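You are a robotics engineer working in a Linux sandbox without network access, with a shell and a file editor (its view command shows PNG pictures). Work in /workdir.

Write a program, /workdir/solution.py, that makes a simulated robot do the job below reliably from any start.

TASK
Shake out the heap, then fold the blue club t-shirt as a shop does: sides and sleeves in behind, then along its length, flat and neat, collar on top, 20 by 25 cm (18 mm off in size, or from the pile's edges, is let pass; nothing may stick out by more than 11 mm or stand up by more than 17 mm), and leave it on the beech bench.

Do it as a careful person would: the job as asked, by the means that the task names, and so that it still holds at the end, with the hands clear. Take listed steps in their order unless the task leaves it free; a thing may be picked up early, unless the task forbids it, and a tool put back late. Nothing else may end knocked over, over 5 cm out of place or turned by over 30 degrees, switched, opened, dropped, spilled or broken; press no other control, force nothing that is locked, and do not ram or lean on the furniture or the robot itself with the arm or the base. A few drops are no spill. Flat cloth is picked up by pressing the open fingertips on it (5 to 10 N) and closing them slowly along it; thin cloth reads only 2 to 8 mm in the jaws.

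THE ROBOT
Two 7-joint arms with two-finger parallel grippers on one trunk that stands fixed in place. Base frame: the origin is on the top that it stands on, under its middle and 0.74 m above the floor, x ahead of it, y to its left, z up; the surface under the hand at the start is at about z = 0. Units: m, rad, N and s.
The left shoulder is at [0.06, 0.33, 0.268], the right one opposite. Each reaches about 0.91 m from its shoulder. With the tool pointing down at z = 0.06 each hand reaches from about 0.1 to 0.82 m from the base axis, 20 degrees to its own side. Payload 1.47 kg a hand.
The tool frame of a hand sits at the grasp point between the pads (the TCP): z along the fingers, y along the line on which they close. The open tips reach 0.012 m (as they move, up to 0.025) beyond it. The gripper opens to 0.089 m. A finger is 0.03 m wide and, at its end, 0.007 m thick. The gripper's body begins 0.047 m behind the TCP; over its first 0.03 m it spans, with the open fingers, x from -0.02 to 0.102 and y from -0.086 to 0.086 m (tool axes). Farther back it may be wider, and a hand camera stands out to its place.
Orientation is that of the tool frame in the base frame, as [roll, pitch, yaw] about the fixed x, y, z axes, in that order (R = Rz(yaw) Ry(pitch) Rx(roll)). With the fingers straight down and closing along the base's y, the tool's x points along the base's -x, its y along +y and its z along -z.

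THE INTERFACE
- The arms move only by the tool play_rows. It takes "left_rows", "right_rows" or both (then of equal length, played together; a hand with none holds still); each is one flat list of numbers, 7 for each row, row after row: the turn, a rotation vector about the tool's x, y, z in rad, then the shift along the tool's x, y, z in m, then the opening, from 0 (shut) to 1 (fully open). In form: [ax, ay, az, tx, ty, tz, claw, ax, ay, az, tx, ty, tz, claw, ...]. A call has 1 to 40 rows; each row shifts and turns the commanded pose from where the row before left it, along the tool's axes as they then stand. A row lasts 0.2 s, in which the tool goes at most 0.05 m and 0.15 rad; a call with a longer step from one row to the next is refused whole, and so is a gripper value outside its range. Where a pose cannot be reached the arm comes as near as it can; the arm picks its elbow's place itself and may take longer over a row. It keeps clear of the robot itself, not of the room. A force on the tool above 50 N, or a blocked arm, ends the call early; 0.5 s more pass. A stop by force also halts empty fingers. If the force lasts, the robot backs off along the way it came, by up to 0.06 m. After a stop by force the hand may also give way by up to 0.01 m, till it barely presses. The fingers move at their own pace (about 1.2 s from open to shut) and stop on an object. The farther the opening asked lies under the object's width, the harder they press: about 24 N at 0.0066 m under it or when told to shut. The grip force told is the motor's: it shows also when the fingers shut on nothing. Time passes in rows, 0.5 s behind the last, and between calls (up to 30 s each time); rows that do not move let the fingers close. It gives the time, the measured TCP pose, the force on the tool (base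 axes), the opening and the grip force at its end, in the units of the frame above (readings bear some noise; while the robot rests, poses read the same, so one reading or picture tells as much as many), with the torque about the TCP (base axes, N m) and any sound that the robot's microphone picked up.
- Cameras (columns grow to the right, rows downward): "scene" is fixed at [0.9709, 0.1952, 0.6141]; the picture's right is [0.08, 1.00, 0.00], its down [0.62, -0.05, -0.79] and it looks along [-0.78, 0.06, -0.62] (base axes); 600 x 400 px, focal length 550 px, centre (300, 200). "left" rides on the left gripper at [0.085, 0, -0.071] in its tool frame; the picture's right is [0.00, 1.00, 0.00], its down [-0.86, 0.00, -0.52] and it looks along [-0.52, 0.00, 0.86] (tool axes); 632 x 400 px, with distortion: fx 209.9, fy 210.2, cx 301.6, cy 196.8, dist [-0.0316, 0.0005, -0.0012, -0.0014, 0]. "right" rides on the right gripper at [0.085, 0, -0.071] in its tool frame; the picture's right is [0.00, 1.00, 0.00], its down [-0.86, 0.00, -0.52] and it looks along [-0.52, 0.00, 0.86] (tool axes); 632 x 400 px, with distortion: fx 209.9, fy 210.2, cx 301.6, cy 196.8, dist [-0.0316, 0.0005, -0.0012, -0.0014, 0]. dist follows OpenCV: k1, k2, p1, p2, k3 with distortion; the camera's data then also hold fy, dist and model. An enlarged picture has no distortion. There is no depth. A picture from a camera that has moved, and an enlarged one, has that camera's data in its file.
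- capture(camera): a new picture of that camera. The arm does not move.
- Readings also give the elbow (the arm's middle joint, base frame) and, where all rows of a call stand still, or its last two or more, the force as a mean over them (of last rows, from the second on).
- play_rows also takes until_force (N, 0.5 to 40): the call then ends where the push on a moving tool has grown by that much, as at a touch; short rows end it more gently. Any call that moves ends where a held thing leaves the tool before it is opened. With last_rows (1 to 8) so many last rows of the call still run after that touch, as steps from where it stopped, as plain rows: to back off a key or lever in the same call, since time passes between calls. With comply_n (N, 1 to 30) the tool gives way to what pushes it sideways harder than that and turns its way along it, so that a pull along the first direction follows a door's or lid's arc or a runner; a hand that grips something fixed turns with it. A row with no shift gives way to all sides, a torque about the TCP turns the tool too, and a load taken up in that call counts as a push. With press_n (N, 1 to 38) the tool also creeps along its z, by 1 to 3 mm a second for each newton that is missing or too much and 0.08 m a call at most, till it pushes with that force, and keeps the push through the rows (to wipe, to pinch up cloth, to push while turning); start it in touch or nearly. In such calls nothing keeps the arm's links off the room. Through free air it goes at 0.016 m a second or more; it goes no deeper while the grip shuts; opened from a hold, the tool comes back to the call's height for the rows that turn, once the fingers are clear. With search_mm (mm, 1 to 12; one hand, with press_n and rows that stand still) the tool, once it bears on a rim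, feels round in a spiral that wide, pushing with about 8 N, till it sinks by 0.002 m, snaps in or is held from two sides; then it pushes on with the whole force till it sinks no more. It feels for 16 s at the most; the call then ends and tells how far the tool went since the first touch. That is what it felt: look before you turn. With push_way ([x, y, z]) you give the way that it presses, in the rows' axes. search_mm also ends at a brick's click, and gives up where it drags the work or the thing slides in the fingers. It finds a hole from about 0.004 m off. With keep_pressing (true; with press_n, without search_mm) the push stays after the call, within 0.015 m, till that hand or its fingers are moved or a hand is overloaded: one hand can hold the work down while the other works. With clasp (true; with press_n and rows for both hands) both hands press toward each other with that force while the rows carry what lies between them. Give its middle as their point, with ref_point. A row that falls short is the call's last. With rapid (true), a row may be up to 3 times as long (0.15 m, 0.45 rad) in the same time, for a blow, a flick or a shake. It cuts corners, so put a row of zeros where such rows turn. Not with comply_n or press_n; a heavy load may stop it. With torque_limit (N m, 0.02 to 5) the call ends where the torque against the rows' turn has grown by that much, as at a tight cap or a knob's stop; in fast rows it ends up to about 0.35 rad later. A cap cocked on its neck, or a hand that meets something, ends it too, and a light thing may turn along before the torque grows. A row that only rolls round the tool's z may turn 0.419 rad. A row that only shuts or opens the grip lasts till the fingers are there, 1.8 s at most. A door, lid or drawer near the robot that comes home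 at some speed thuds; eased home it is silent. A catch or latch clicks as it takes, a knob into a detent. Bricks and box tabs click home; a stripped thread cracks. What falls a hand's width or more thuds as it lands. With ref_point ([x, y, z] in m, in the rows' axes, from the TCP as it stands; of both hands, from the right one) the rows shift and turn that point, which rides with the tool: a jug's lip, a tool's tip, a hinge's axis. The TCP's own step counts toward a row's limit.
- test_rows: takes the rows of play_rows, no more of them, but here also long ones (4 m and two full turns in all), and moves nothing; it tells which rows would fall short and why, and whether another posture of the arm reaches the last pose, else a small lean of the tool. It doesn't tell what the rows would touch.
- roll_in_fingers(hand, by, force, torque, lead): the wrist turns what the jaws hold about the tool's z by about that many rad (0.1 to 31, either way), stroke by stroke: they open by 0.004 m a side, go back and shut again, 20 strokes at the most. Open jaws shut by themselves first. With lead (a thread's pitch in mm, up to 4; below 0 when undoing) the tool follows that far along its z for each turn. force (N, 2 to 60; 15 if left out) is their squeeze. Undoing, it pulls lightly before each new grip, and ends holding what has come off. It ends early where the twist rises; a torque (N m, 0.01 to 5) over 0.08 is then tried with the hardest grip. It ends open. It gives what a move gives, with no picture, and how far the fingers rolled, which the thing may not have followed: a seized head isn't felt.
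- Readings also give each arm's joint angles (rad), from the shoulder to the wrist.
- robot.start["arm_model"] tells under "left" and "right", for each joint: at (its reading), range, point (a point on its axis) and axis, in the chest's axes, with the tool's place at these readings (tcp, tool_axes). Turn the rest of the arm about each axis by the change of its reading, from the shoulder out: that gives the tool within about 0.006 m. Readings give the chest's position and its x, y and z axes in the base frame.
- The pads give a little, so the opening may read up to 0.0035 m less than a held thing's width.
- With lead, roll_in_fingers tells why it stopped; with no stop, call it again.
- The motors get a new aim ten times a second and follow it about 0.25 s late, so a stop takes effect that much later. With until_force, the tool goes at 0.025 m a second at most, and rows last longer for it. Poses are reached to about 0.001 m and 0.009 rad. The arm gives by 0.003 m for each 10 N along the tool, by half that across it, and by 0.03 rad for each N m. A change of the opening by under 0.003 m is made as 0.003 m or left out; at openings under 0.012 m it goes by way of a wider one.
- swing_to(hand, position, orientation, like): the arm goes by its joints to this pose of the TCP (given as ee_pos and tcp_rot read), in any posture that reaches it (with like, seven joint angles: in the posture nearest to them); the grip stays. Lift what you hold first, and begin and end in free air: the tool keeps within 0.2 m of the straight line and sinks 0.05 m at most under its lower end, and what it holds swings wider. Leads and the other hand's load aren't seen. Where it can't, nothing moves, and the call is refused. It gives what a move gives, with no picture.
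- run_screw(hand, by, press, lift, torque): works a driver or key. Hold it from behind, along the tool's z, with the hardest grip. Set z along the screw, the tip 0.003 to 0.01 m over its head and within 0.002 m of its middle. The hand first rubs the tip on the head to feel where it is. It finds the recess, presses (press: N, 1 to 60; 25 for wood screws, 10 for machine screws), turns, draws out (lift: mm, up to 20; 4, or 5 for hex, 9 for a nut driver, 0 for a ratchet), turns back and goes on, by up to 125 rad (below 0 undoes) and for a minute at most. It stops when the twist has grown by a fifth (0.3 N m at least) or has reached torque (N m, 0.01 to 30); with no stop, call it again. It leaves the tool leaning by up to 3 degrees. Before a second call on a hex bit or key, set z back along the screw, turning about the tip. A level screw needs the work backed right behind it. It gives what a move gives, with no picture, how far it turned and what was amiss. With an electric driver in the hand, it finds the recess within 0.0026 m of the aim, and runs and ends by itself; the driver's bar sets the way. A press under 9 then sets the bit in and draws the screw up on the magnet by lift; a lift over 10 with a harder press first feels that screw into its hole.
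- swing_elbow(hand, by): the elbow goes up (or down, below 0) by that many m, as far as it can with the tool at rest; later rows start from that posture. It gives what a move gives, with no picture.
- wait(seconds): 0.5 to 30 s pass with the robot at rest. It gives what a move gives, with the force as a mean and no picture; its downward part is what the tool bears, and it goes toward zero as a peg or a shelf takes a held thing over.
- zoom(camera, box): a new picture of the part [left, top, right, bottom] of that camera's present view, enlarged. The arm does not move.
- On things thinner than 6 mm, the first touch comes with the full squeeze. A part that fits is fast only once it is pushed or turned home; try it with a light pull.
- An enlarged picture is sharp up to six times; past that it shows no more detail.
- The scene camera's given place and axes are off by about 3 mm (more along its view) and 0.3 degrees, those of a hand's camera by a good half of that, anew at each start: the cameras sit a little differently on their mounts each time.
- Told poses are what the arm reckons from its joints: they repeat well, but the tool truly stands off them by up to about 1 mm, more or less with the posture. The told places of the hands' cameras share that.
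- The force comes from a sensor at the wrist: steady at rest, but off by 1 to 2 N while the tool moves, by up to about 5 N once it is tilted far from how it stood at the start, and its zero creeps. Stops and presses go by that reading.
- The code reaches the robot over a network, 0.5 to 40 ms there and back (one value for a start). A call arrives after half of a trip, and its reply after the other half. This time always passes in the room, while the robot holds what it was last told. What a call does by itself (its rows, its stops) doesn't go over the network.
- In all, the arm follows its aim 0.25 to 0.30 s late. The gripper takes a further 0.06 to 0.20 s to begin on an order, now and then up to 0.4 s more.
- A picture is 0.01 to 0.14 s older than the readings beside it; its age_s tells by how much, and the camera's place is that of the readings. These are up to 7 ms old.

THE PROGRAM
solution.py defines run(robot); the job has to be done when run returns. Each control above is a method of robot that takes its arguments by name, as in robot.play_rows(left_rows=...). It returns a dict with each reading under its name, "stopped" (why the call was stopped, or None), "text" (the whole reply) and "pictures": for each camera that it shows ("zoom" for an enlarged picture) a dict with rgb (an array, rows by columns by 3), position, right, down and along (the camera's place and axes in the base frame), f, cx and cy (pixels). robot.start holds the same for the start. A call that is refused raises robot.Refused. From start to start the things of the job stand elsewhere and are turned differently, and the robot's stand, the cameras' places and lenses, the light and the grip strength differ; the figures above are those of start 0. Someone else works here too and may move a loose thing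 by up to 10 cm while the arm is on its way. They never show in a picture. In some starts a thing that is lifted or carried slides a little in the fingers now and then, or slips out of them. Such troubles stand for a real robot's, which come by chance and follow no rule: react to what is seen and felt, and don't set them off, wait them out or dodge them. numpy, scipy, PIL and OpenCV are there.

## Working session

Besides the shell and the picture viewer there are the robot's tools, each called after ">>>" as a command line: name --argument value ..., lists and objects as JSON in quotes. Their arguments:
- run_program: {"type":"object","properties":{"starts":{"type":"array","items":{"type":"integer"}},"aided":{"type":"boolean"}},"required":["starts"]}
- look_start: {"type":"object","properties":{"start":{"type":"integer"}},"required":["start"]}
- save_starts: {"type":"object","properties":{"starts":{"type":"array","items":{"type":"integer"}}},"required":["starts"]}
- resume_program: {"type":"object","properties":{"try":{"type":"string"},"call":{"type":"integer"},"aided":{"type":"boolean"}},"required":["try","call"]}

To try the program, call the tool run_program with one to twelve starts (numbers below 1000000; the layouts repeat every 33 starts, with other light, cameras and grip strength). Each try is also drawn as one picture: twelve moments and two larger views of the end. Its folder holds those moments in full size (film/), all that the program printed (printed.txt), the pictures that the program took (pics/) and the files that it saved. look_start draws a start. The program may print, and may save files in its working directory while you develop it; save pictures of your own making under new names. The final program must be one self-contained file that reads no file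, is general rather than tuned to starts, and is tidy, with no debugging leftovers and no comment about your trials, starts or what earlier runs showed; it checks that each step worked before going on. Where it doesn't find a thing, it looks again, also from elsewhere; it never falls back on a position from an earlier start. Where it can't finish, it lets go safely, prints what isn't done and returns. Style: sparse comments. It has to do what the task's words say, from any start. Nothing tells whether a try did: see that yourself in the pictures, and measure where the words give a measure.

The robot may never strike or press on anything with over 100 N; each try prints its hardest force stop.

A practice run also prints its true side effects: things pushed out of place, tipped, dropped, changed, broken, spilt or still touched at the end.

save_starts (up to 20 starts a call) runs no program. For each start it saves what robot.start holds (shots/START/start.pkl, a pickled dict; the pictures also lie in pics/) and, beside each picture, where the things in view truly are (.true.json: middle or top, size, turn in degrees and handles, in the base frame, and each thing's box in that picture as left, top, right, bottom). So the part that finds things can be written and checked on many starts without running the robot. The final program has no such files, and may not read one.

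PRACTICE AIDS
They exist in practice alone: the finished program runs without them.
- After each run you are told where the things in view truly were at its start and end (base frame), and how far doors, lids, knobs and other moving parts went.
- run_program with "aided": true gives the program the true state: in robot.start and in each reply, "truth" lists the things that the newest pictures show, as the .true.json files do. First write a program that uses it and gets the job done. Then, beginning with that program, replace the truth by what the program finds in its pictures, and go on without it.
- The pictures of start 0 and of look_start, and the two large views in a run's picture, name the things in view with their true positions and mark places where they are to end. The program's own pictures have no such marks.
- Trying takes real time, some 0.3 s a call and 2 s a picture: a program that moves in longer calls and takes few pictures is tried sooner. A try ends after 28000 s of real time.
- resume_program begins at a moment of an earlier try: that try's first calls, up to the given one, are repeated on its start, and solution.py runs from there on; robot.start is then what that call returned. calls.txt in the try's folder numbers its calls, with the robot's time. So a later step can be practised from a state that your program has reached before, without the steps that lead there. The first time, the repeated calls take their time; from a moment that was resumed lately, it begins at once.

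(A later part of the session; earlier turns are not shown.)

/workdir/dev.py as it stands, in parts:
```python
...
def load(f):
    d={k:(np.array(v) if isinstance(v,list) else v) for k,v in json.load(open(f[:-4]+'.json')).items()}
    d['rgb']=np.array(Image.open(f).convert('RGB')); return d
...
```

View /workdir/pics/m1.png

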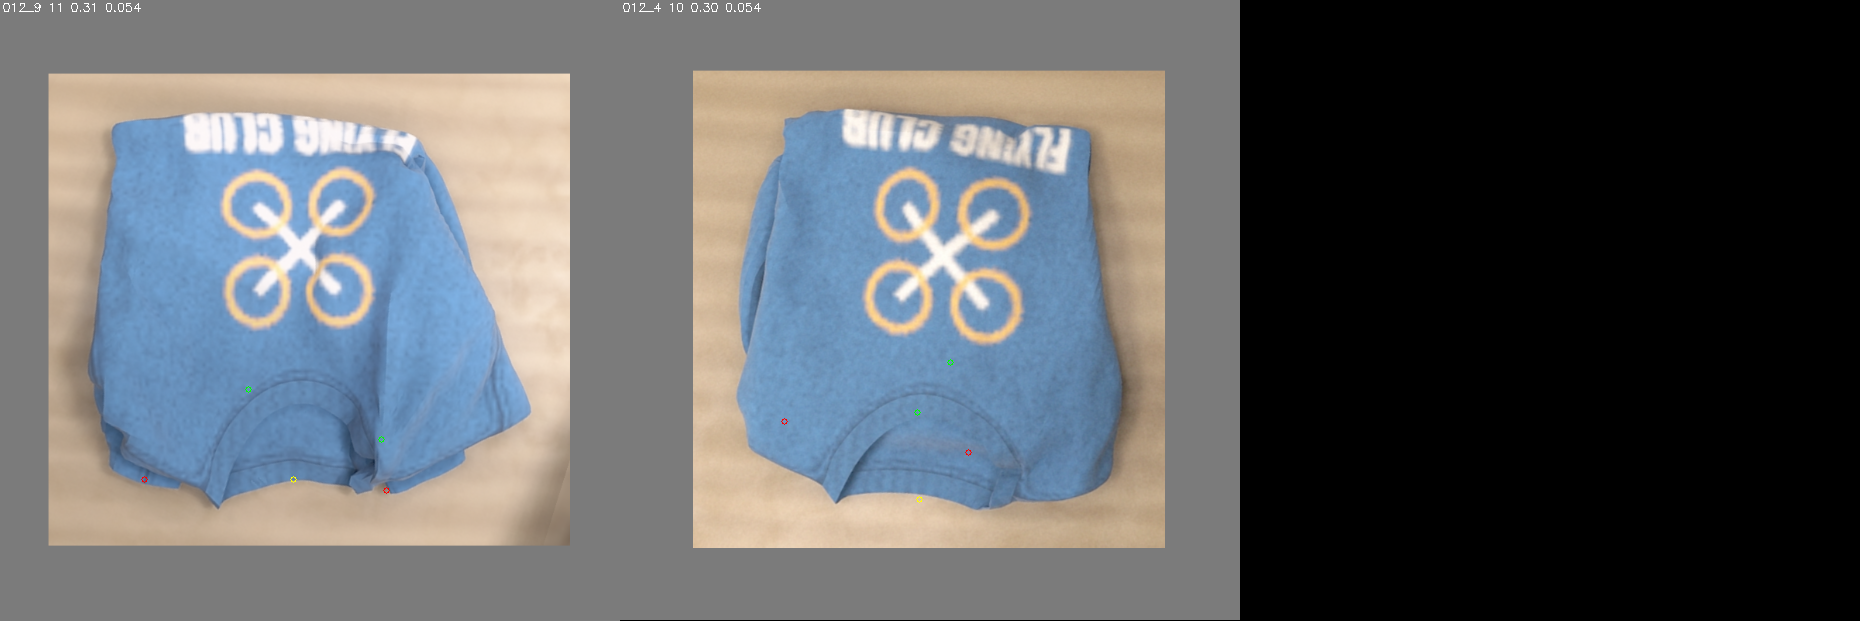

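View /workdir/pics/m.png

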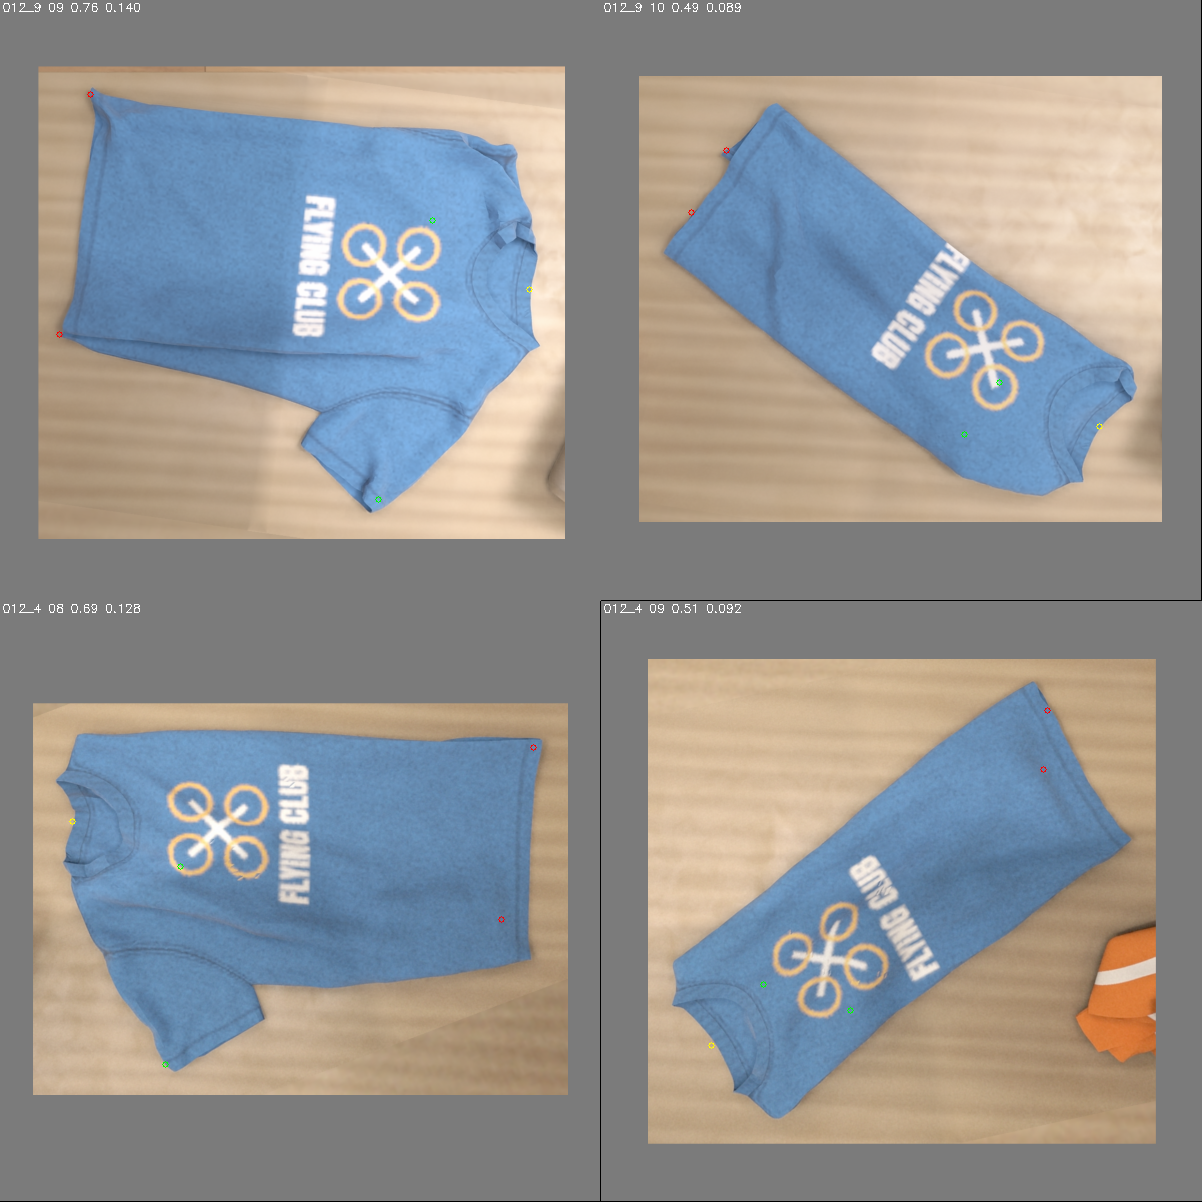

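```bash
cd /workdir && for s in 12 13 1 3 4; do echo "=== $s"; grep -B4 TROUBLE runs/012_start$s/log.txt | cut -c1-300 | grep -v option; done
```

```text
=== 12
[1806]   carry blind 0.052 [0.385, -0.045] [0.383, 0.924] [-0.924, 0.383]
[1814]    swing 153.4 l [0.218, 0.067, 0.263, 0.085, 0.0, -0.084, 1.0] [0.3, -0.8, 0.5, 2.4, 0.4, 1.4, 0.7] stopped (left hand): the arm was blocked (upper arm on something outside); the commanded pose is now the measured one
[1814] TROUBLE stopped (left hand): the arm was blocked (upper arm on something outside); the commanded pose is now the measured one
=== 13
[1858]   carry side 0.0 [0.235, 0.255] [0.991, -0.131] [0.131, 0.991]
[1866]    swing 185.9 l [0.251, 0.095, 0.246, -0.434, -0.005, -0.072, 1.0] [0.1, -0.8, 0.6, 2.5, 0.5, 1.4, -0.0] stopped (left hand): the arm was blocked (upper arm on something outside); the commanded pose is now the measured one
[1866] TROUBLE stopped (left hand): the arm was blocked (upper arm on something outside); the commanded pose is now the measured one
--
[1885]   carry side 0.0 [0.22, 0.27] [0.991, -0.131] [0.131, 0.991]
[1895]    swing 199.7 l [0.265, 0.109, 0.255, -0.482, 0.011, -0.084, 1.0] [-0.0, -0.8, 0.6, 2.5, 0.5, 1.4, -0.2] stopped (left hand): the arm was blocked (upper arm on something outside); the commanded pose is now the measured one
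[1895] TROUBLE stopped (left hand): the arm was blocked (upper arm on something outside); the commanded pose is now the measured one
=== 1
[1883]    swing 166.3 r [0.311, -0.357, 0.16, 1.508, 0.003, -0.004, 1.0] [0.7, -1.0, -0.7, 2.8, -0.6, 1.3, -1.1] 
[1885]    play 167.9 1 {} l [0.248, 0.074, 0.16] 0.044 [0.4, -0.2, 0.2] [0.3, -0.6, 0.6, 2.6, 0.4, 1.1, -0.3] -0.07 r [0.311, -0.357, 0.16] 0.044 [-0.2, 0.1, 0.1] [0.7, -1.0, -0.7, 2.8, -0.6, 1.3, -1.1] -0.09 
[1893]    play 169.3 4 {} l [0.245, 0.075, 0.008] 0.044 [0.4, -0.3, 0.3] [0.1, -0.1, 0.9, 2.8, 0.2, 0.4, -0.1] 0.06 r [0.312, -0.358, 0.008] 0.044 [-0.3, 0.2, -0.3] [0.8, -0.5, -1.1, 3.0, -0.8, 0.6, -1.0] 0.01 
[1918]    play 171.1 5 {'press_n': 7} l [0.25, 0.069, 0.0] 0.004 [-0.9, -0.2, 5.1] [0.0, -0.0, 0.9, 2.8, 0.0, 0.4, 0.0] 0.08 r [0.318, -0.358, 0.002] 0.02 [1.2, -0.4, 3.6] [0.8, -0.4, -1.2, 3.0, -0.9, 0.5, -1.0] 0.03 stopped in row 5 (left hand): the force on the tool passed its limit at 50 N (the r
[1918] TROUBLE stopped in row 5 (left hand): the force on the tool passed its limit at 50 N (the readings are from after the stop); the commanded pose is now the measured one
--
[2623]   carry top 0.009 [0.58, 0.045] [-0.707, -0.707] [-0.707, 0.707]
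[2635]    swing 256.8 l [0.506, -0.112, 0.16, -0.318, -0.0, -0.002, 1.0] [0.8, 0.6, 0.0, 1.4, -0.0, 1.2, 0.5] 
[2638]    swing 258.4 r [0.492, -0.181, 0.436, -0.45, 0.303, 0.385, 1.0] [0.2, -0.4, -0.1, 1.9, 0.3, 1.2, 0.6] stopped (left hand): the arm was blocked; the commanded pose is now the measured one
[2638] TROUBLE stopped (left hand): the arm was blocked; the commanded pose is now the measured one
--
[2675]    swing 276.1 r [0.458, 0.049, 0.16, 1.23, 0.0, -0.0, 1.0] [0.8, 0.3, -0.0, 1.8, 0.0, 1.1, -0.5] 
[2676]    play 277.7 1 {} l [0.153, 0.079, 0.16] 0.044 [0.1, -0.9, 0.0] [0.6, -0.8, 0.6, 2.7, 0.4, 1.2, 0.1] -0.11 r [0.458, 0.049, 0.16] 0.044 [-0.9, 0.0, -0.2] [0.8, 0.3, -0.0, 1.8, 0.0, 1.1, -0.5] 0.16 
[2685]    play 279.1 4 {} l [0.153, 0.08, 0.008] 0.044 [0.3, -0.3, 0.2] [0.5, -0.3, 0.9, 2.9, 0.5, 0.5, 0.1] -0.01 r [0.457, 0.049, 0.008] 0.044 [-0.8, 0.1, 0.2] [0.7, 0.5, 0.0, 1.9, -0.0, 0.7, -0.5] 0.2 
[2713]    play 281.0 5 {'press_n': 7} l [0.159, 0.074, 0.001] 0.016 [-0.1, -0.8, -0.2] [0.4, -0.2, 0.9, 2.9, 0.5, 0.4, 0.2] 0.01 r [0.457, 0.047, 0.003] 0.018 [-1.2, 0.4, 2.0] [0.7, 0.5, 0.0, 1.9, -0.0, 0.7, -0.5] 0.2 stopped in row 5 (left hand): the force on the tool passed its limit at 50 N (the 
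[2713] TROUBLE stopped in row 5 (left hand): the force on the tool passed its limit at 50 N (the readings are from after the stop); the commanded pose is now the measured one
=== 3
[2089]    swing 203.1 r [0.496, -0.211, 0.16, 2.03, -0.003, -0.002, 1.0] [0.2, -0.0, 0.1, 2.2, 0.0, 1.0, -1.8] 
[2092]    play 205.4 1 {} l [0.14, 0.11, 0.16] 0.044 [0.3, 0.4, -0.3] [0.4, -1.1, 0.7, 2.8, 0.6, 1.4, -0.2] -0.18 r [0.495, -0.21, 0.16] 0.045 [0.2, 0.2, -0.2] [0.2, -0.0, 0.1, 2.2, 0.0, 1.0, -1.8] 0.11 
[2100]    play 207.2 4 {} l [0.14, 0.11, 0.008] 0.044 [0.4, 0.9, 0.2] [0.7, -0.4, 0.7, 3.0, 0.6, 0.5, 0.1] -0.02 r [0.496, -0.21, 0.008] 0.045 [-0.1, 0.3, -0.2] [0.3, 0.3, -0.0, 2.3, 0.0, 0.5, -1.8] 0.19 
[2130]    play 208.9 5 {'press_n': 7} l [0.142, 0.108, 0.002] 0.008 [-1.9, 3.8, 0.9] [0.7, -0.4, 0.7, 3.0, 0.6, 0.4, 0.1] -0.01 r [0.497, -0.208, 0.002] 0.024 [0.5, 1.3, 3.5] [0.3, 0.3, 0.0, 2.3, 0.0, 0.5, -1.8] 0.19 stopped in row 5 (left hand): the force on the tool passed its limit at 50 N (the r
[2130] TROUBLE stopped in row 5 (left hand): the force on the tool passed its limit at 50 N (the readings are from after the stop); the commanded pose is now the measured one
=== 4
[3780]    play 336.1 14 {} l [0.452, -0.114, 0.292] 0.006 [0.8, -0.8, 0.1] [1.0, 0.4, -0.2, 1.2, 0.1, 1.5, 2.4] 0.17 r [0.45, -0.277, 0.295] 0.004 [-0.6, 0.1, -0.6] [-0.8, -0.4, 0.7, 2.1, 0.3, 1.4, 1.5] 0.02 
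[3909]    play 340.6 20 {} l [0.58, -0.115, 0.012] 0.006 [-0.2, -0.4, 2.8] [0.8, 1.0, -0.1, 1.1, 0.1, 1.0, 2.2] 0.26 r [0.58, -0.274, 0.01] 0.004 [-1.4, 0.4, 2.2] [-0.6, 0.6, 0.7, 2.0, -0.6, 0.8, 2.1] 0.25 
[3963]    play 343.9 8 {} l [0.619, -0.113, 0.125] 0.044 [0.5, -0.5, 0.0] [0.7, 1.2, -0.1, 0.4, 0.1, 1.6, 2.2] 0.29 r [0.619, -0.274, 0.16] 0.045 [-0.4, -0.1, -0.5] [-0.6, 0.5, 0.9, 1.7, -0.4, 1.1, 1.9] 0.22 
[3963]    !! ['left hand out of reach, approached as far as the arm can: row 8 (row 8: the arm is stretched; short by 0.034 m and 0.0 rad)']
[3963] TROUBLE a hand fell short
```

```bash
cd /workdir && f(){ awk "/LOOK $2 /{p=1} p{print} /DID/{if(p)exit}" runs/012_start$1/log.txt | grep -vE "play|swing [0-9]|LOOK|tub check" | cut -c1-170; }; echo 0:7; f 0 7; echo 14:6; f 14 6; echo 14:12; f 14 12;  echo 1:6; f 1 6
```

```text
0:7
[2251]   tee 1.283 True 2.89
[2251]   fold line 1 [0.0, 0.609, 0.795] 0.0 0.879
[2251]   fold line -1 [0.0, 0.349, 0.683] 0.0 0.982
[2251]   option cone 0.15 0 [0.245, 0.332] None
[2251]   option cone 0.135 0 [0.288, 0.271] None
[2251]   option blind 0.135 0.0 [0.245, 0.332] None [0.509, -0.005] None
[2251]   option cone 0.129 0 [0.288, 0.271] None
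[2252]   option blind 0.126 0.06 [0.288, 0.271] None [0.509, -0.005] None
[2252]   option cone 0.118 0 [0.292, 0.094] None
[2252]   cone right [0.245, 0.332] [0.64, -0.12]
[2259]    swing refused right [0.245, 0.332, 0.16, 2.92, 0.0, 0.0, 0.5] it found no way there; nothing moved
[2259]    swing refused right [0.245, 0.332, 0.16, 2.92, 0.0, 0.0, 0.5] it found no way there; nothing moved
[2266]    swing refused right [0.245, 0.332, 0.16, 2.92, 0.0, 0.0, 0.5] it found no way there; nothing moved
[2267]    swing refused right [0.245, 0.332, 0.16, 2.92, 0.0, 0.0, 0.5] it found no way there; nothing moved
[2472] DID cone 223.7
14:6
[2032]   tee 1.176 True 4.835
[2032]   fold line 1 [0.004, 0.224, 0.346] 0.114 0.146
[2032]   fold line -1 [0.0, 0.0, 0.754] 0.009 0.984
[2032]   option blind 0.2 0.0 [0.46, 0.563] None [0.458, 0.058] None
[2032]   option cone 0.152 0 [0.458, 0.058] None
[2032]   option cone 0.152 0 [0.458, 0.058] None
[2032]   option blind 0.149 0.07 [0.203, 0.194] None [0.458, 0.058] None
[2032]   option cone 0.137 0 [0.46, 0.135] None
[2032]   option cone 0.137 0 [0.46, 0.135] None
[2032]   carry blind 0.0 [0.58, 0.3] [-0.991, -0.131] [-0.131, 0.991]
[2032]   carry blind 0.0 [0.565, 0.345] [-0.991, -0.131] [-0.131, 0.991]
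[2032]   carry blind 0.0 [0.31, 0.345] [0.793, -0.609] [0.609, 0.793]
[2032]   carry blind 0.0 [0.535, 0.315] [-0.991, -0.131] [-0.131, 0.991]
[2032]   carry blind 0.0 [0.58, 0.255] [-0.991, -0.131] [-0.131, 0.991]
[2032]   carry blind 0.001 [0.355, 0.345] [0.707, -0.707] [0.707, 0.707]
[2032]   cone left [0.458, 0.058] [0.565, 0.48]
[2032]   cone left [0.458, 0.058] [0.28, 0.06]
[2032]   cone left [0.458, 0.058] [0.595, 0.375]
[2032]   cone right [0.458, 0.058] [0.595, -0.06]
[2032]   cone right [0.458, 0.058] [0.64, -0.03]
[2032]   cone right [0.458, 0.058] [0.64, -0.075]
[2032]   cone left [0.46, 0.135] [0.565, 0.48]
[2048]    test: left hand would fall short: row 7 (row 7: the arm is stretched; short by 0.008 m and 0.0 rad; another posture of the arm reaches the last pose)
[2057]    test: left hand would fall short: row 7 (row 7: the arm is stretched; short by 0.008 m and 0.0 rad; another posture of the arm reaches the last pose)
[2057]   cone left [0.46, 0.135] [0.28, 0.06]
[2308] DID cone 242.0
14:12
[4157]   tee 1.258 True 4.737
[4157]   fold line 1 [0.004, 0.808, 0.816] 0.092 0.931
[4157]   fold line -1 [0.066, 0.0, 0.136] 0.109 0.009
[4157]   option side 0.355 0.072 [0.294, 0.518] [0.164, 0.014] [0.346, 0.109] [0.1, 0.451]
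[4157]   option side 0.351 0.045 [0.294, 0.518] [0.164, 0.014] [0.311, 0.122] [0.135, 0.44]
[4158]   option side 0.282 0.049 [0.287, 0.521] [0.15, 0.016] [0.346, 0.109] [0.1, 0.451]
[4158]   option side 0.278 0.047 [0.287, 0.521] [0.15, 0.016] [0.311, 0.122] [0.135, 0.44]
[4158]   option blind 0.225 0.075 [0.294, 0.518] None [0.302, 0.131] None
[4159]   option blind 0.197 0.0 [0.502, 0.518] None [0.302, 0.131] None
[4159]   carry side 0.045 [0.25, 0.285] [0.991, 0.131] [-0.131, 0.991]
[4159]   carry side 0.076 [0.22, 0.315] [0.991, 0.131] [-0.131, 0.991]
[4159]   carry side 0.116 [0.295, 0.285] [0.966, 0.259] [-0.259, 0.966]
[4159]   carry side 0.136 [0.175, 0.33] [1.0, 0.0] [-0.0, 1.0]
[4159]   carry side 0.138 [0.295, 0.27] [1.0, 0.0] [-0.0, 1.0]
[4159]   carry side 0.17 [0.34, 0.285] [0.991, -0.131] [0.131, 0.991]
[4159]   carry side 0.072 [0.145, 0.33] [1.0, 0.0] [-0.0, 1.0]
[4159]   carry side 0.073 [0.265, 0.285] [0.991, 0.131] [-0.131, 0.991]
[4159]   carry side 0.129 [0.22, 0.315] [0.991, 0.131] [-0.131, 0.991]
[4159]   carry side 0.129 [0.325, 0.39] [0.793, -0.609] [0.609, 0.793]
[4159]   carry side 0.153 [0.28, 0.285] [0.924, 0.383] [-0.383, 0.924]
[4159]   carry side 0.165 [0.295, 0.36] [0.793, -0.609] [0.609, 0.793]
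[4159]   carry side 0.049 [0.265, 0.285] [0.991, 0.131] [-0.131, 0.991]
[4159]   carry side 0.101 [0.16, 0.33] [1.0, 0.0] [-0.0, 1.0]
[4159]   carry side 0.117 [0.34, 0.39] [0.793, -0.609] [0.609, 0.793]
[4159]   carry side 0.121 [0.235, 0.315] [0.991, 0.131] [-0.131, 0.991]
[4159]   carry side 0.126 [0.31, 0.285] [0.966, 0.259] [-0.259, 0.966]
[4159]   carry side 0.134 [0.31, 0.36] [0.793, -0.609] [0.609, 0.793]
[4159]   carry side 0.047 [0.25, 0.285] [0.991, 0.131] [-0.131, 0.991]
[4159]   carry side 0.104 [0.295, 0.27] [1.0, 0.0] [-0.0, 1.0]
[4159]   carry side 0.116 [0.22, 0.315] [0.991, 0.131] [-0.131, 0.991]
[4159]   carry side 0.126 [0.295, 0.285] [0.966, 0.259] [-0.259, 0.966]
[4159]   carry side 0.129 [0.145, 0.33] [0.991, -0.131] [0.131, 0.991]
[4159]   carry side 0.141 [0.34, 0.27] [0.991, -0.131] [0.131, 0.991]
[4159]   carry blind 0.0 [0.58, 0.3] [-0.991, -0.131] [-0.131, 0.991]
[4318]   taut 0.467 0.437 0.506
[4443] DID blind 466.8
1:6
[1963]   tee 1.622 True 7.192
[1963]   fold line 1 [0.225, 0.245, 0.263] 0.394 0.592
[1963]   fold line -1 [0.005, 0.002, 0.901] 0.102 0.982
[1963]   option cone 0.172 0 [0.628, -0.248] None
[1963]   option cone 0.145 0 [0.576, -0.185] None
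[1963]   option side 0.142 0.0 [0.49, 0.071] [-0.075, 0.016] [0.488, -0.344] [-0.1, 0.451]
[1963]   option side 0.138 0.0 [0.49, 0.071] [-0.075, 0.016] [0.523, -0.333] [-0.135, 0.44]
[1963]   option cone 0.12 0 [0.466, 0.071] None
[1963]   option cone 0.12 0 [0.466, 0.071] None
[1963]   cone right [0.628, -0.248] [0.415, -0.42]
[2220] DID cone 205.0
```

```bash
cd /workdir && grep -n -i "drag\|def lay\|def plan_lay" -A3 old/src_008/*.py | head -60; for s in 0 14 1 5; do ls runs/012_start$s/pics/*scene.png | xargs -n1 basename | tr '\n' ' '; echo; done; cat mont.py
```

```text
000_scene.png 110_scene.png 134_scene.png 186_scene.png 209_scene.png 231_scene.png 253_scene.png 275_scene.png 297_scene.png 
000_scene.png 109_scene.png 133_scene.png 227_scene.png 249_scene.png 271_scene.png 293_scene.png 
000_scene.png 052_scene.png 078_scene.png 104_scene.png 166_scene.png 219_scene.png 244_scene.png 266_scene.png 288_scene.png 
000_scene.png 051_scene.png 077_scene.png 103_scene.png 127_scene.png 151_scene.png 174_scene.png 197_scene.png 219_scene.png 243_scene.png 265_scene.png 
import sys,glob
from PIL import Image,ImageDraw
def mont(files,out,cols=4,w=474):
    ims=[Image.open(f).convert('RGB') for f in files]
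    h=int(w*max(i.height/i.width for i in ims))
    W=Image.new('RGB',(cols*w,h*((len(ims)+cols-1)//cols)))
    for k,(f,i) in enumerate(zip(files,ims)):
        i=i.resize((w,int(w*i.height/i.width)),Image.LANCZOS); ImageDraw.Draw(i).text((3,3),f.replace('runs/','').replace('pics/','')[-34:],fill=(255,255,0))
        W.paste(i,((k%cols)*w,(k//cols)*h))
    W.save(out)
if __name__=='__main__':
    fs=[f for a in sys.argv[4:] for f in sorted(glob.glob(a))]
    mont(fs,sys.argv[1],int(sys.argv[2]),int(sys.argv[3]))
```

```bash
cd /workdir && ls old/src_008; grep -n "path\|sweep\|0.045\|glide" old/src_008/d_ops.py | head -30; python3 mont.py pics/m.png 4 460 'runs/012_start0/pics/2[0-9][0-9]_scene.png' 'runs/012_start14/pics/1[0-9][0-9]_scene.png' 'runs/012_start1/pics/0[57][0-9]_scene.png' 'runs/012_start5/pics/0[57][0-9]_scene.png' 'runs/012_start5/pics/1[0-9][0-9]_scene.png' 
```

```text
a_base.py
b_see.py
b_tee.py
b_tub.py
c_plan.py
d_ops.py
e1.py
e2.py
e3.py
e4.py
e5.py
kin.py
lib0.py
vis0.py
88:        paths = {}
92:            paths[hand] = [p] * 4 + closing
93:        arms.play(paths, press_n=PRESS)
103:        paths = self.arms.paths(ways, 0.08, 0.3)
104:        for path in paths.values():
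105:            top = path[-1]
107:            path += [top, low, low, top, top, low, low, top]
108:        self.arms.play(paths, rapid=True)
```

View /workdir/pics/m.png

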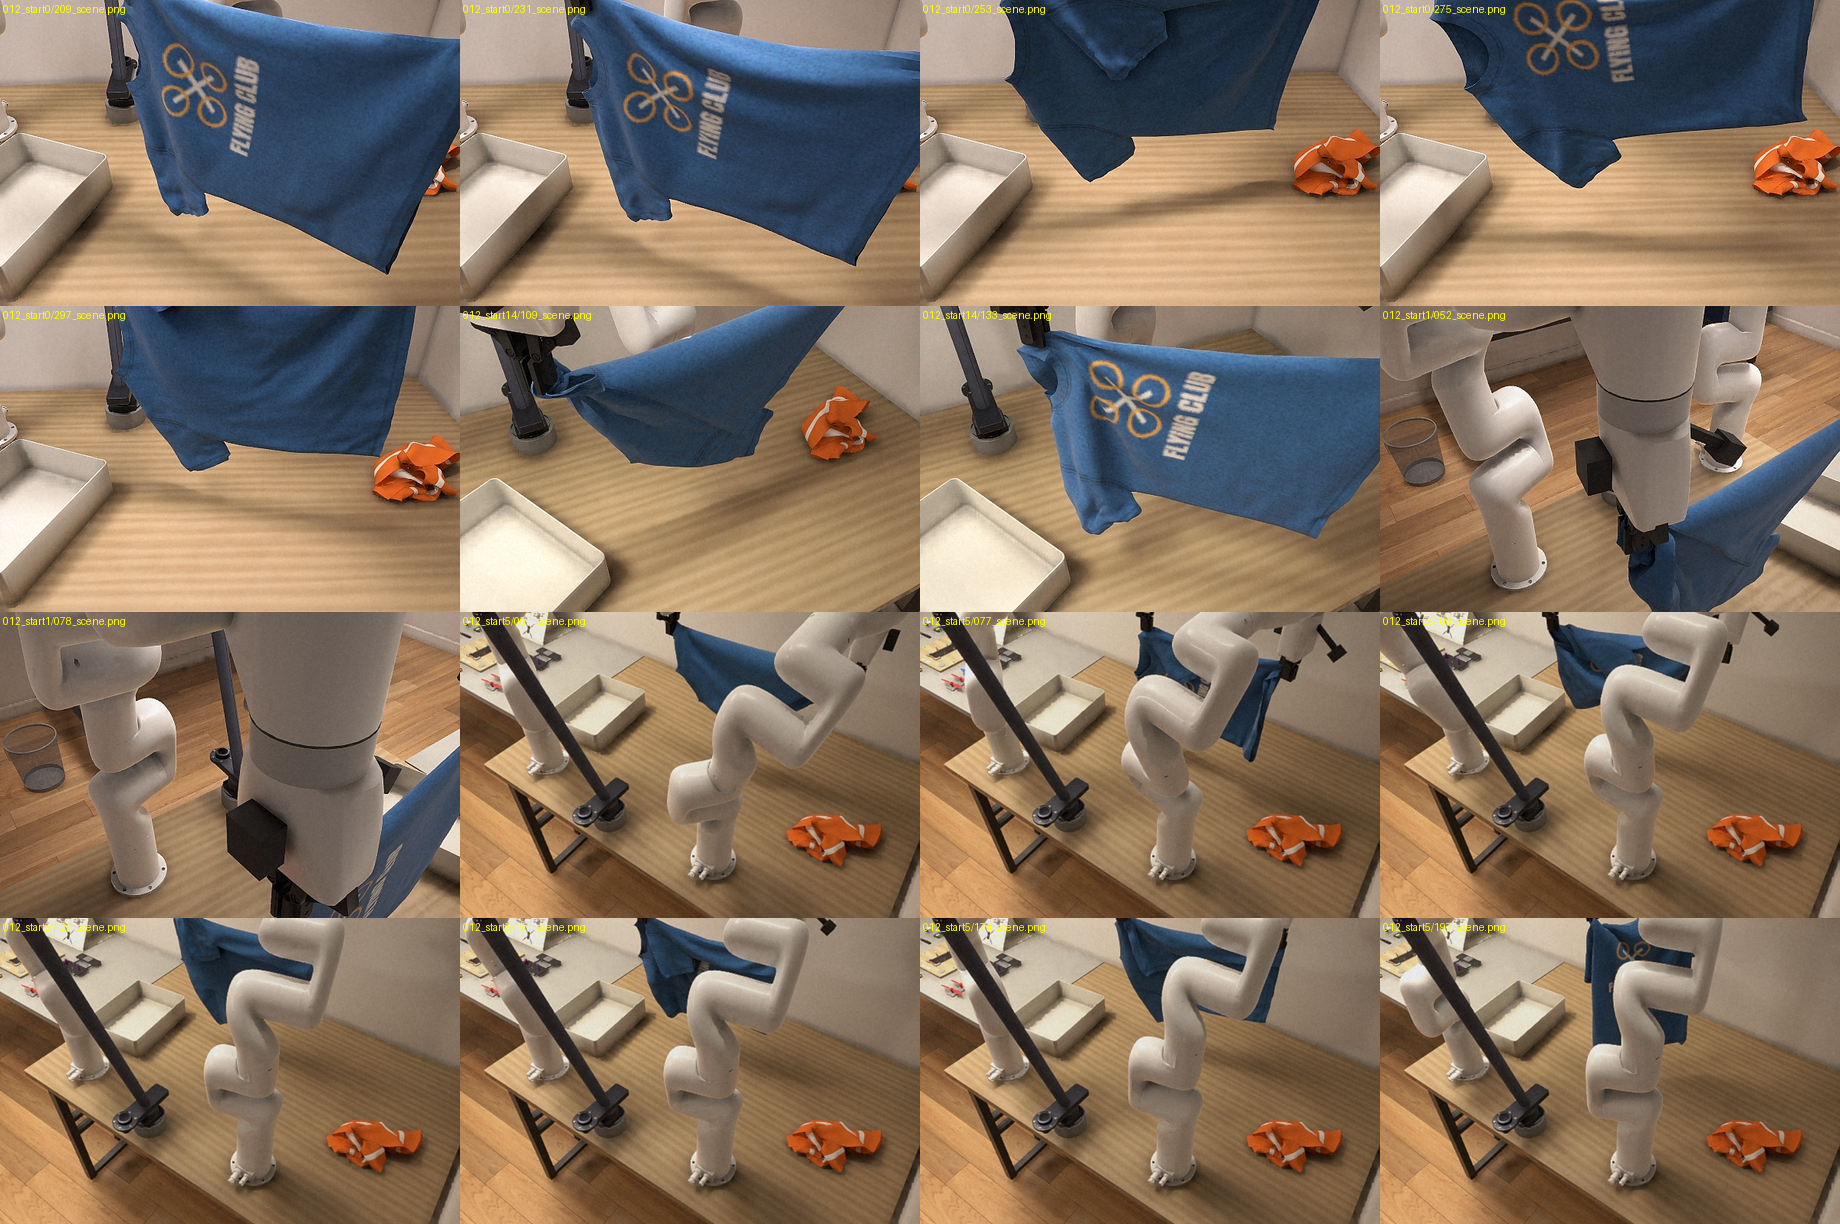

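```bash
cd /workdir && sed -n 95,185p old/src_008/d_ops.py
```

```text
            raise Trouble("a pinch caught nothing")

    def release(self, hands):
        arms = self.arms
        poses = {h: arms.pose(h) for h in hands}
        arms.play({h: [lifted(p, p[2] + dz, OPEN) for dz in (0.002, 0.004, 0.006, 0.02, 0.05, 0.09)] for h, p in poses.items()})

    def shake(self, ways):
        paths = self.arms.paths(ways, 0.08, 0.3)
        for path in paths.values():
            top = path[-1]
            low = lifted(top, top[2] - 0.08)
            path += [top, low, low, top, top, low, low, top]
        self.arms.play(paths, rapid=True)

    def trail(self, hand, grip):
        """Lifts the shirt by one point, shakes it, and trails it out on the bench."""
        end, behind = plan_cone(self.bench, hand)
        start = grip.pose(hand)
        yaw = heading(behind) + np.pi * round((start[3] - heading(behind)) / np.pi)
        clear = start[:2] + unit(end + 0.25 * behind - start[:2]) * min(0.1, norm(end + 0.25 * behind - start[:2]))
        points = [start, airborne(hand, clear, 0.25, start[3]), airborne(hand, end + 0.46 * behind, 0.58, yaw),
                  airborne(hand, end + 0.25 * behind, 0.27, yaw), airborne(hand, end + 0.04 * behind, 0.04, yaw),
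                  airborne(hand, end, 0.018, yaw)]
        cost, ways = turn_wrists(self.bench, {hand: points})
        note("  trail", hand, cost, np.array(ways[hand]))  # dev
        self.stand_aside(hand)
        if cost > 0.03 or not self.arms.can(self.approach(ways)):
            return False
        self.pinch({hand: ways[hand][0]}, {hand: grip})
        self.shake({hand: ways[hand][1:3]})
        self.arms.move({hand: ways[hand][3:]}, 0.055)
        self.release([hand])
        self.spot = end + 0.25 * behind
        return True

    def stand_aside(self, busy):
        hand = HANDS[busy == "left"]
        s = SIDE[hand]
        aside = pose(SHOULDER[hand] + 0.33 * way(0.9 * s), 0.3, 0.9 * s, claw=1)
        if norm(self.arms.pose(hand)[:3] - aside[:3]) > 0.02:
            self.arms.travel({hand: aside})

    def spread(self, grips, span, drop, outline, sleeves, pairs, side=0):
        """Lifts the shirt by two points, draws it taut, shakes it and lays it down trailing."""
        arms = self.arms
        starts = {h: g.pose(h) for h, g in grips.items()}
        line = starts["left"][:2] - starts["right"][:2]
        for end, behind, s in plan_curtain(self.bench, span, drop, outline, sleeves, pairs, side):
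            across = s * perp(behind)
            turn = wrap(heading(across) - heading(line))
            middle = (starts["left"][:2] + starts["right"][:2]) / 2

            def waypoints(hand, width, yaw):
                def at(centre, z, share=1.0, width=width):
                    return airborne(hand, centre + SIDE[hand] * width / 2 * way(heading(line) + turn * share), z, yaw + turn * share)
                return [at(0.7 * middle + 0.3 * (end + drop / 2 * behind), 0.22, 0.35, min(width, norm(line))),
                        at(end + drop / 2 * behind, drop + 0.07), at(end + (drop - 0.05) * behind, drop + 0.03),
                        at(end + drop / 2 * behind, drop / 2 + 0.02), at(end + 0.04 * behind, 0.04), at(end, 0.018)]

            cost, ways = turn_wrists(self.bench, {h: [p] + waypoints(h, span, p[3]) for h, p in starts.items()})
            note("  spread", cost, end, behind, s, turn)  # dev
            if cost < 0.04 and arms.can(self.approach(ways)):
                break
        else:
            return False

        def narrowed(width):
            return {h: [airborne(h, p[:2], p[2], q[3]) for p, q in zip(waypoints(h, width, 0), ways[h][1:])] for h in HANDS}

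        self.pinch({h: w[0] for h, w in ways.items()}, grips)
        width = min(span - 0.02, norm(line))
        arms.move({h: w[:2] for h, w in narrowed(width).items()}, 0.08)
        arms.move({h: [arms.pose(h) + np.r_[SIDE[h] * across * (span + 0.05 - width) / 2, 0, 0, 0, 0, 0]] for h in HANDS},
                  0.005, until_force=2.5)
        width = norm(arms.pose("left")[:2] - arms.pose("right")[:2]) - 0.012
        note("  taut", span, norm(line), width + 0.012, arms.force("left"), arms.force("right"))  # dev
        ways = narrowed(width)
        self.shake({h: w[1:2] for h, w in ways.items()})
        arms.picture("scene")  # dev
        arms.move({h: w[2:] for h, w in ways.items()}, 0.05)
        self.release(HANDS)
        self.spot = end + drop / 2 * behind
        self.held = [ways[h][-1][:2] for h in HANDS]
        return True

    def recover(self):
        arms = self.arms
        for _ in range(2):
            try:
                arms.play({h: [lifted(arms.pose(h), claw=OPEN if arms.claw[h] < OPEN else None)] for h in HANDS})
```

```bash
cd /workdir && python3 - <<'EOF'
import pickle,glob,numpy as np
for s in (9,4,5,1,0):
    out=[]
    for f in sorted(glob.glob(f'runs/012_start{s}/look??.pkl')):
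        T=pickle.load(open(f,'rb'))[2]
        t=[t for t in T if 't-shirt' in t['name']][0]
        out.append(f"{f[-6:-4]}:{t['top_z']*1000:.0f}")
        if s==9 and f[-6:-4] in('10','11'): print(t)
    print(s,' '.join(out))
d=pickle.load(open('shots/0/start.pkl','rb'))
for j in d['arm_model']['left']['joints'] if 'joints' in d['arm_model']['left'] else [d['arm_model']['left']]: print(j)
EOF
cat src/kin.py
```

```text
{'name': 'blue club t-shirt', 'centre': [0.368, 0.26, 0.009], 'corners': [[0.596, 0.4, 0.013], [0.443, 0.516, 0.009], [0.198, 0.129, 0.013], [0.309, 0.035, 0.018]], 'top_z': 0.028, 'own_corners': [[0.549, 0.451, 0.013], [0.485, 0.488, 0.002], [0.309, 0.169, 0.001], [0.255, 0.205, 0.011]], 'lies_open': 0.49, 'neck': [0.264, 0.066, 0.002]}
{'name': 'blue club t-shirt', 'centre': [0.452, 0.156, 0.013], 'corners': [[0.555, 0.072, 0.013], [0.566, 0.268, 0.014], [0.349, 0.267, 0.017], [0.385, 0.003, 0.011]], 'top_z': 0.048, 'own_corners': [[0.333, 0.092, 0.013], [0.34, 0.248, 0.017], [0.398, 0.181, 0.005], [0.366, 0.095, 0.023]], 'lies_open': 0.31, 'neck': [0.34, 0.152, 0.002]}
9 01:88 02:63 03:56 04:63 05:52 06:67 07:45 08:41 09:32 10:28 11:48
4 01:88 02:77 03:51 04:51 05:35 06:36 07:29 08:25 09:33 10:44 11:56
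5 01:94 02:53 03:40 04:45 05:46 06:31 07:37 08:35 09:38 10:44 11:33 12:39
1 01:88 02:61 03:39 04:41 05:31 06:34 07:56 08:44 09:44 10:44 11:36 12:35 13:47 14:26
0 01:94 02:63 03:72 04:60 05:51 06:32 07:51 08:56 09:39 10:29 11:30 12:31 13:27 14:28
{'at': [-0.5716, -0.32777, 0.1124, 2.23926, 0.03787, 1.23011, 2.66372], 'range': [[-3.05433, 3.05433], [-2.02458, 2.05949], [-3.05433, 3.05433], [-0.05236, 3.15905], [-3.05433, 3.05433], [-1.65806, 3.10669], [-3.05433, 3.05433]], 'point': [[0.06, 0.33, 0.0], [0.06, 0.33, 0.0], [-0.0193, 0.279, 0.2774], [0.0254, 0.3007, 0.2942], [0.3363, 0.4585, 0.2522], [0.3363, 0.4585, 0.2522], [0.4036, 0.4934, 0.1551]], 'axis': [[0.0, 0.0, -1.0], [-0.541, 0.841, 0.0], [0.2708, 0.1742, -0.9467], [-0.4483, 0.8932, 0.0361], [-0.8364, -0.4333, 0.3357], [-0.4599, 0.888, 0.0004], [0.0016, 0.0004, 1.0]], 'slides': [False, False, False, False, False, False, False], 'tcp': [0.4034, 0.4933, 0.0053], 'tool_axes': [[-1.0, 0.0, 0.0016], [0.0, 1.0, -0.0004], [-0.0016, -0.0004, -1.0]]}
class Arm:
    def __init__(self, model, chest):
        self.q0 = np.array(model["at"])
        self.lim = np.array(model["range"])
        self.pt = np.array(model["point"]) + chest
        self.ax = np.array([unit(a) for a in model["axis"]])
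        self.tcp = np.array(model["tcp"]) + chest
        self.R = Rot.from_matrix(np.array(model["tool_axes"]).T).as_matrix()
        self.K = np.array([np.cross(np.eye(3), a) for a in self.ax])
        self.K2 = self.K @ self.K

    def fk(self, q):
        d = (q - self.q0)[:, None, None]
        turns = np.eye(3) + np.sin(d) * self.K + (1 - np.cos(d)) * self.K2
        R, t = np.eye(3), np.zeros(3)
        pts, axs = np.empty((7, 3)), np.empty((7, 3))
        for i in range(7):
            pts[i], axs[i] = R @ self.pt[i] + t, R @ self.ax[i]
            R = R @ turns[i]
            t = pts[i] - R @ self.pt[i]
        return R @ self.tcp + t, R @ self.R, pts, axs

    def ik(self, p, R, q, rest=None, steps=60, margin=0.08):
        q = np.array(q, float)
        for i in range(steps):
            p0, R0, pts, axs = self.fk(q)
            e = np.r_[p - p0, 0.3 * cv2.Rodrigues(R @ R0.T)[0].ravel()]
            err = np.linalg.norm(e)
            if err < 5e-4 and (rest is None or i > steps // 3):
                break
            J = np.vstack([np.cross(axs, p0 - pts).T, 0.3 * axs.T])
            Ji = J.T @ np.linalg.inv(J @ J.T + 3e-4 * np.eye(6))
            dq = Ji @ e
            if rest is not None and i < steps * 2 // 3:
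                dq += 0.2 * (np.eye(7) - Ji @ J) @ (rest - q)
            q = np.clip(q + dq / max(1, np.abs(dq).max() / 0.4), self.lim[:, 0] + margin, self.lim[:, 1] - margin)
        return q, err
```

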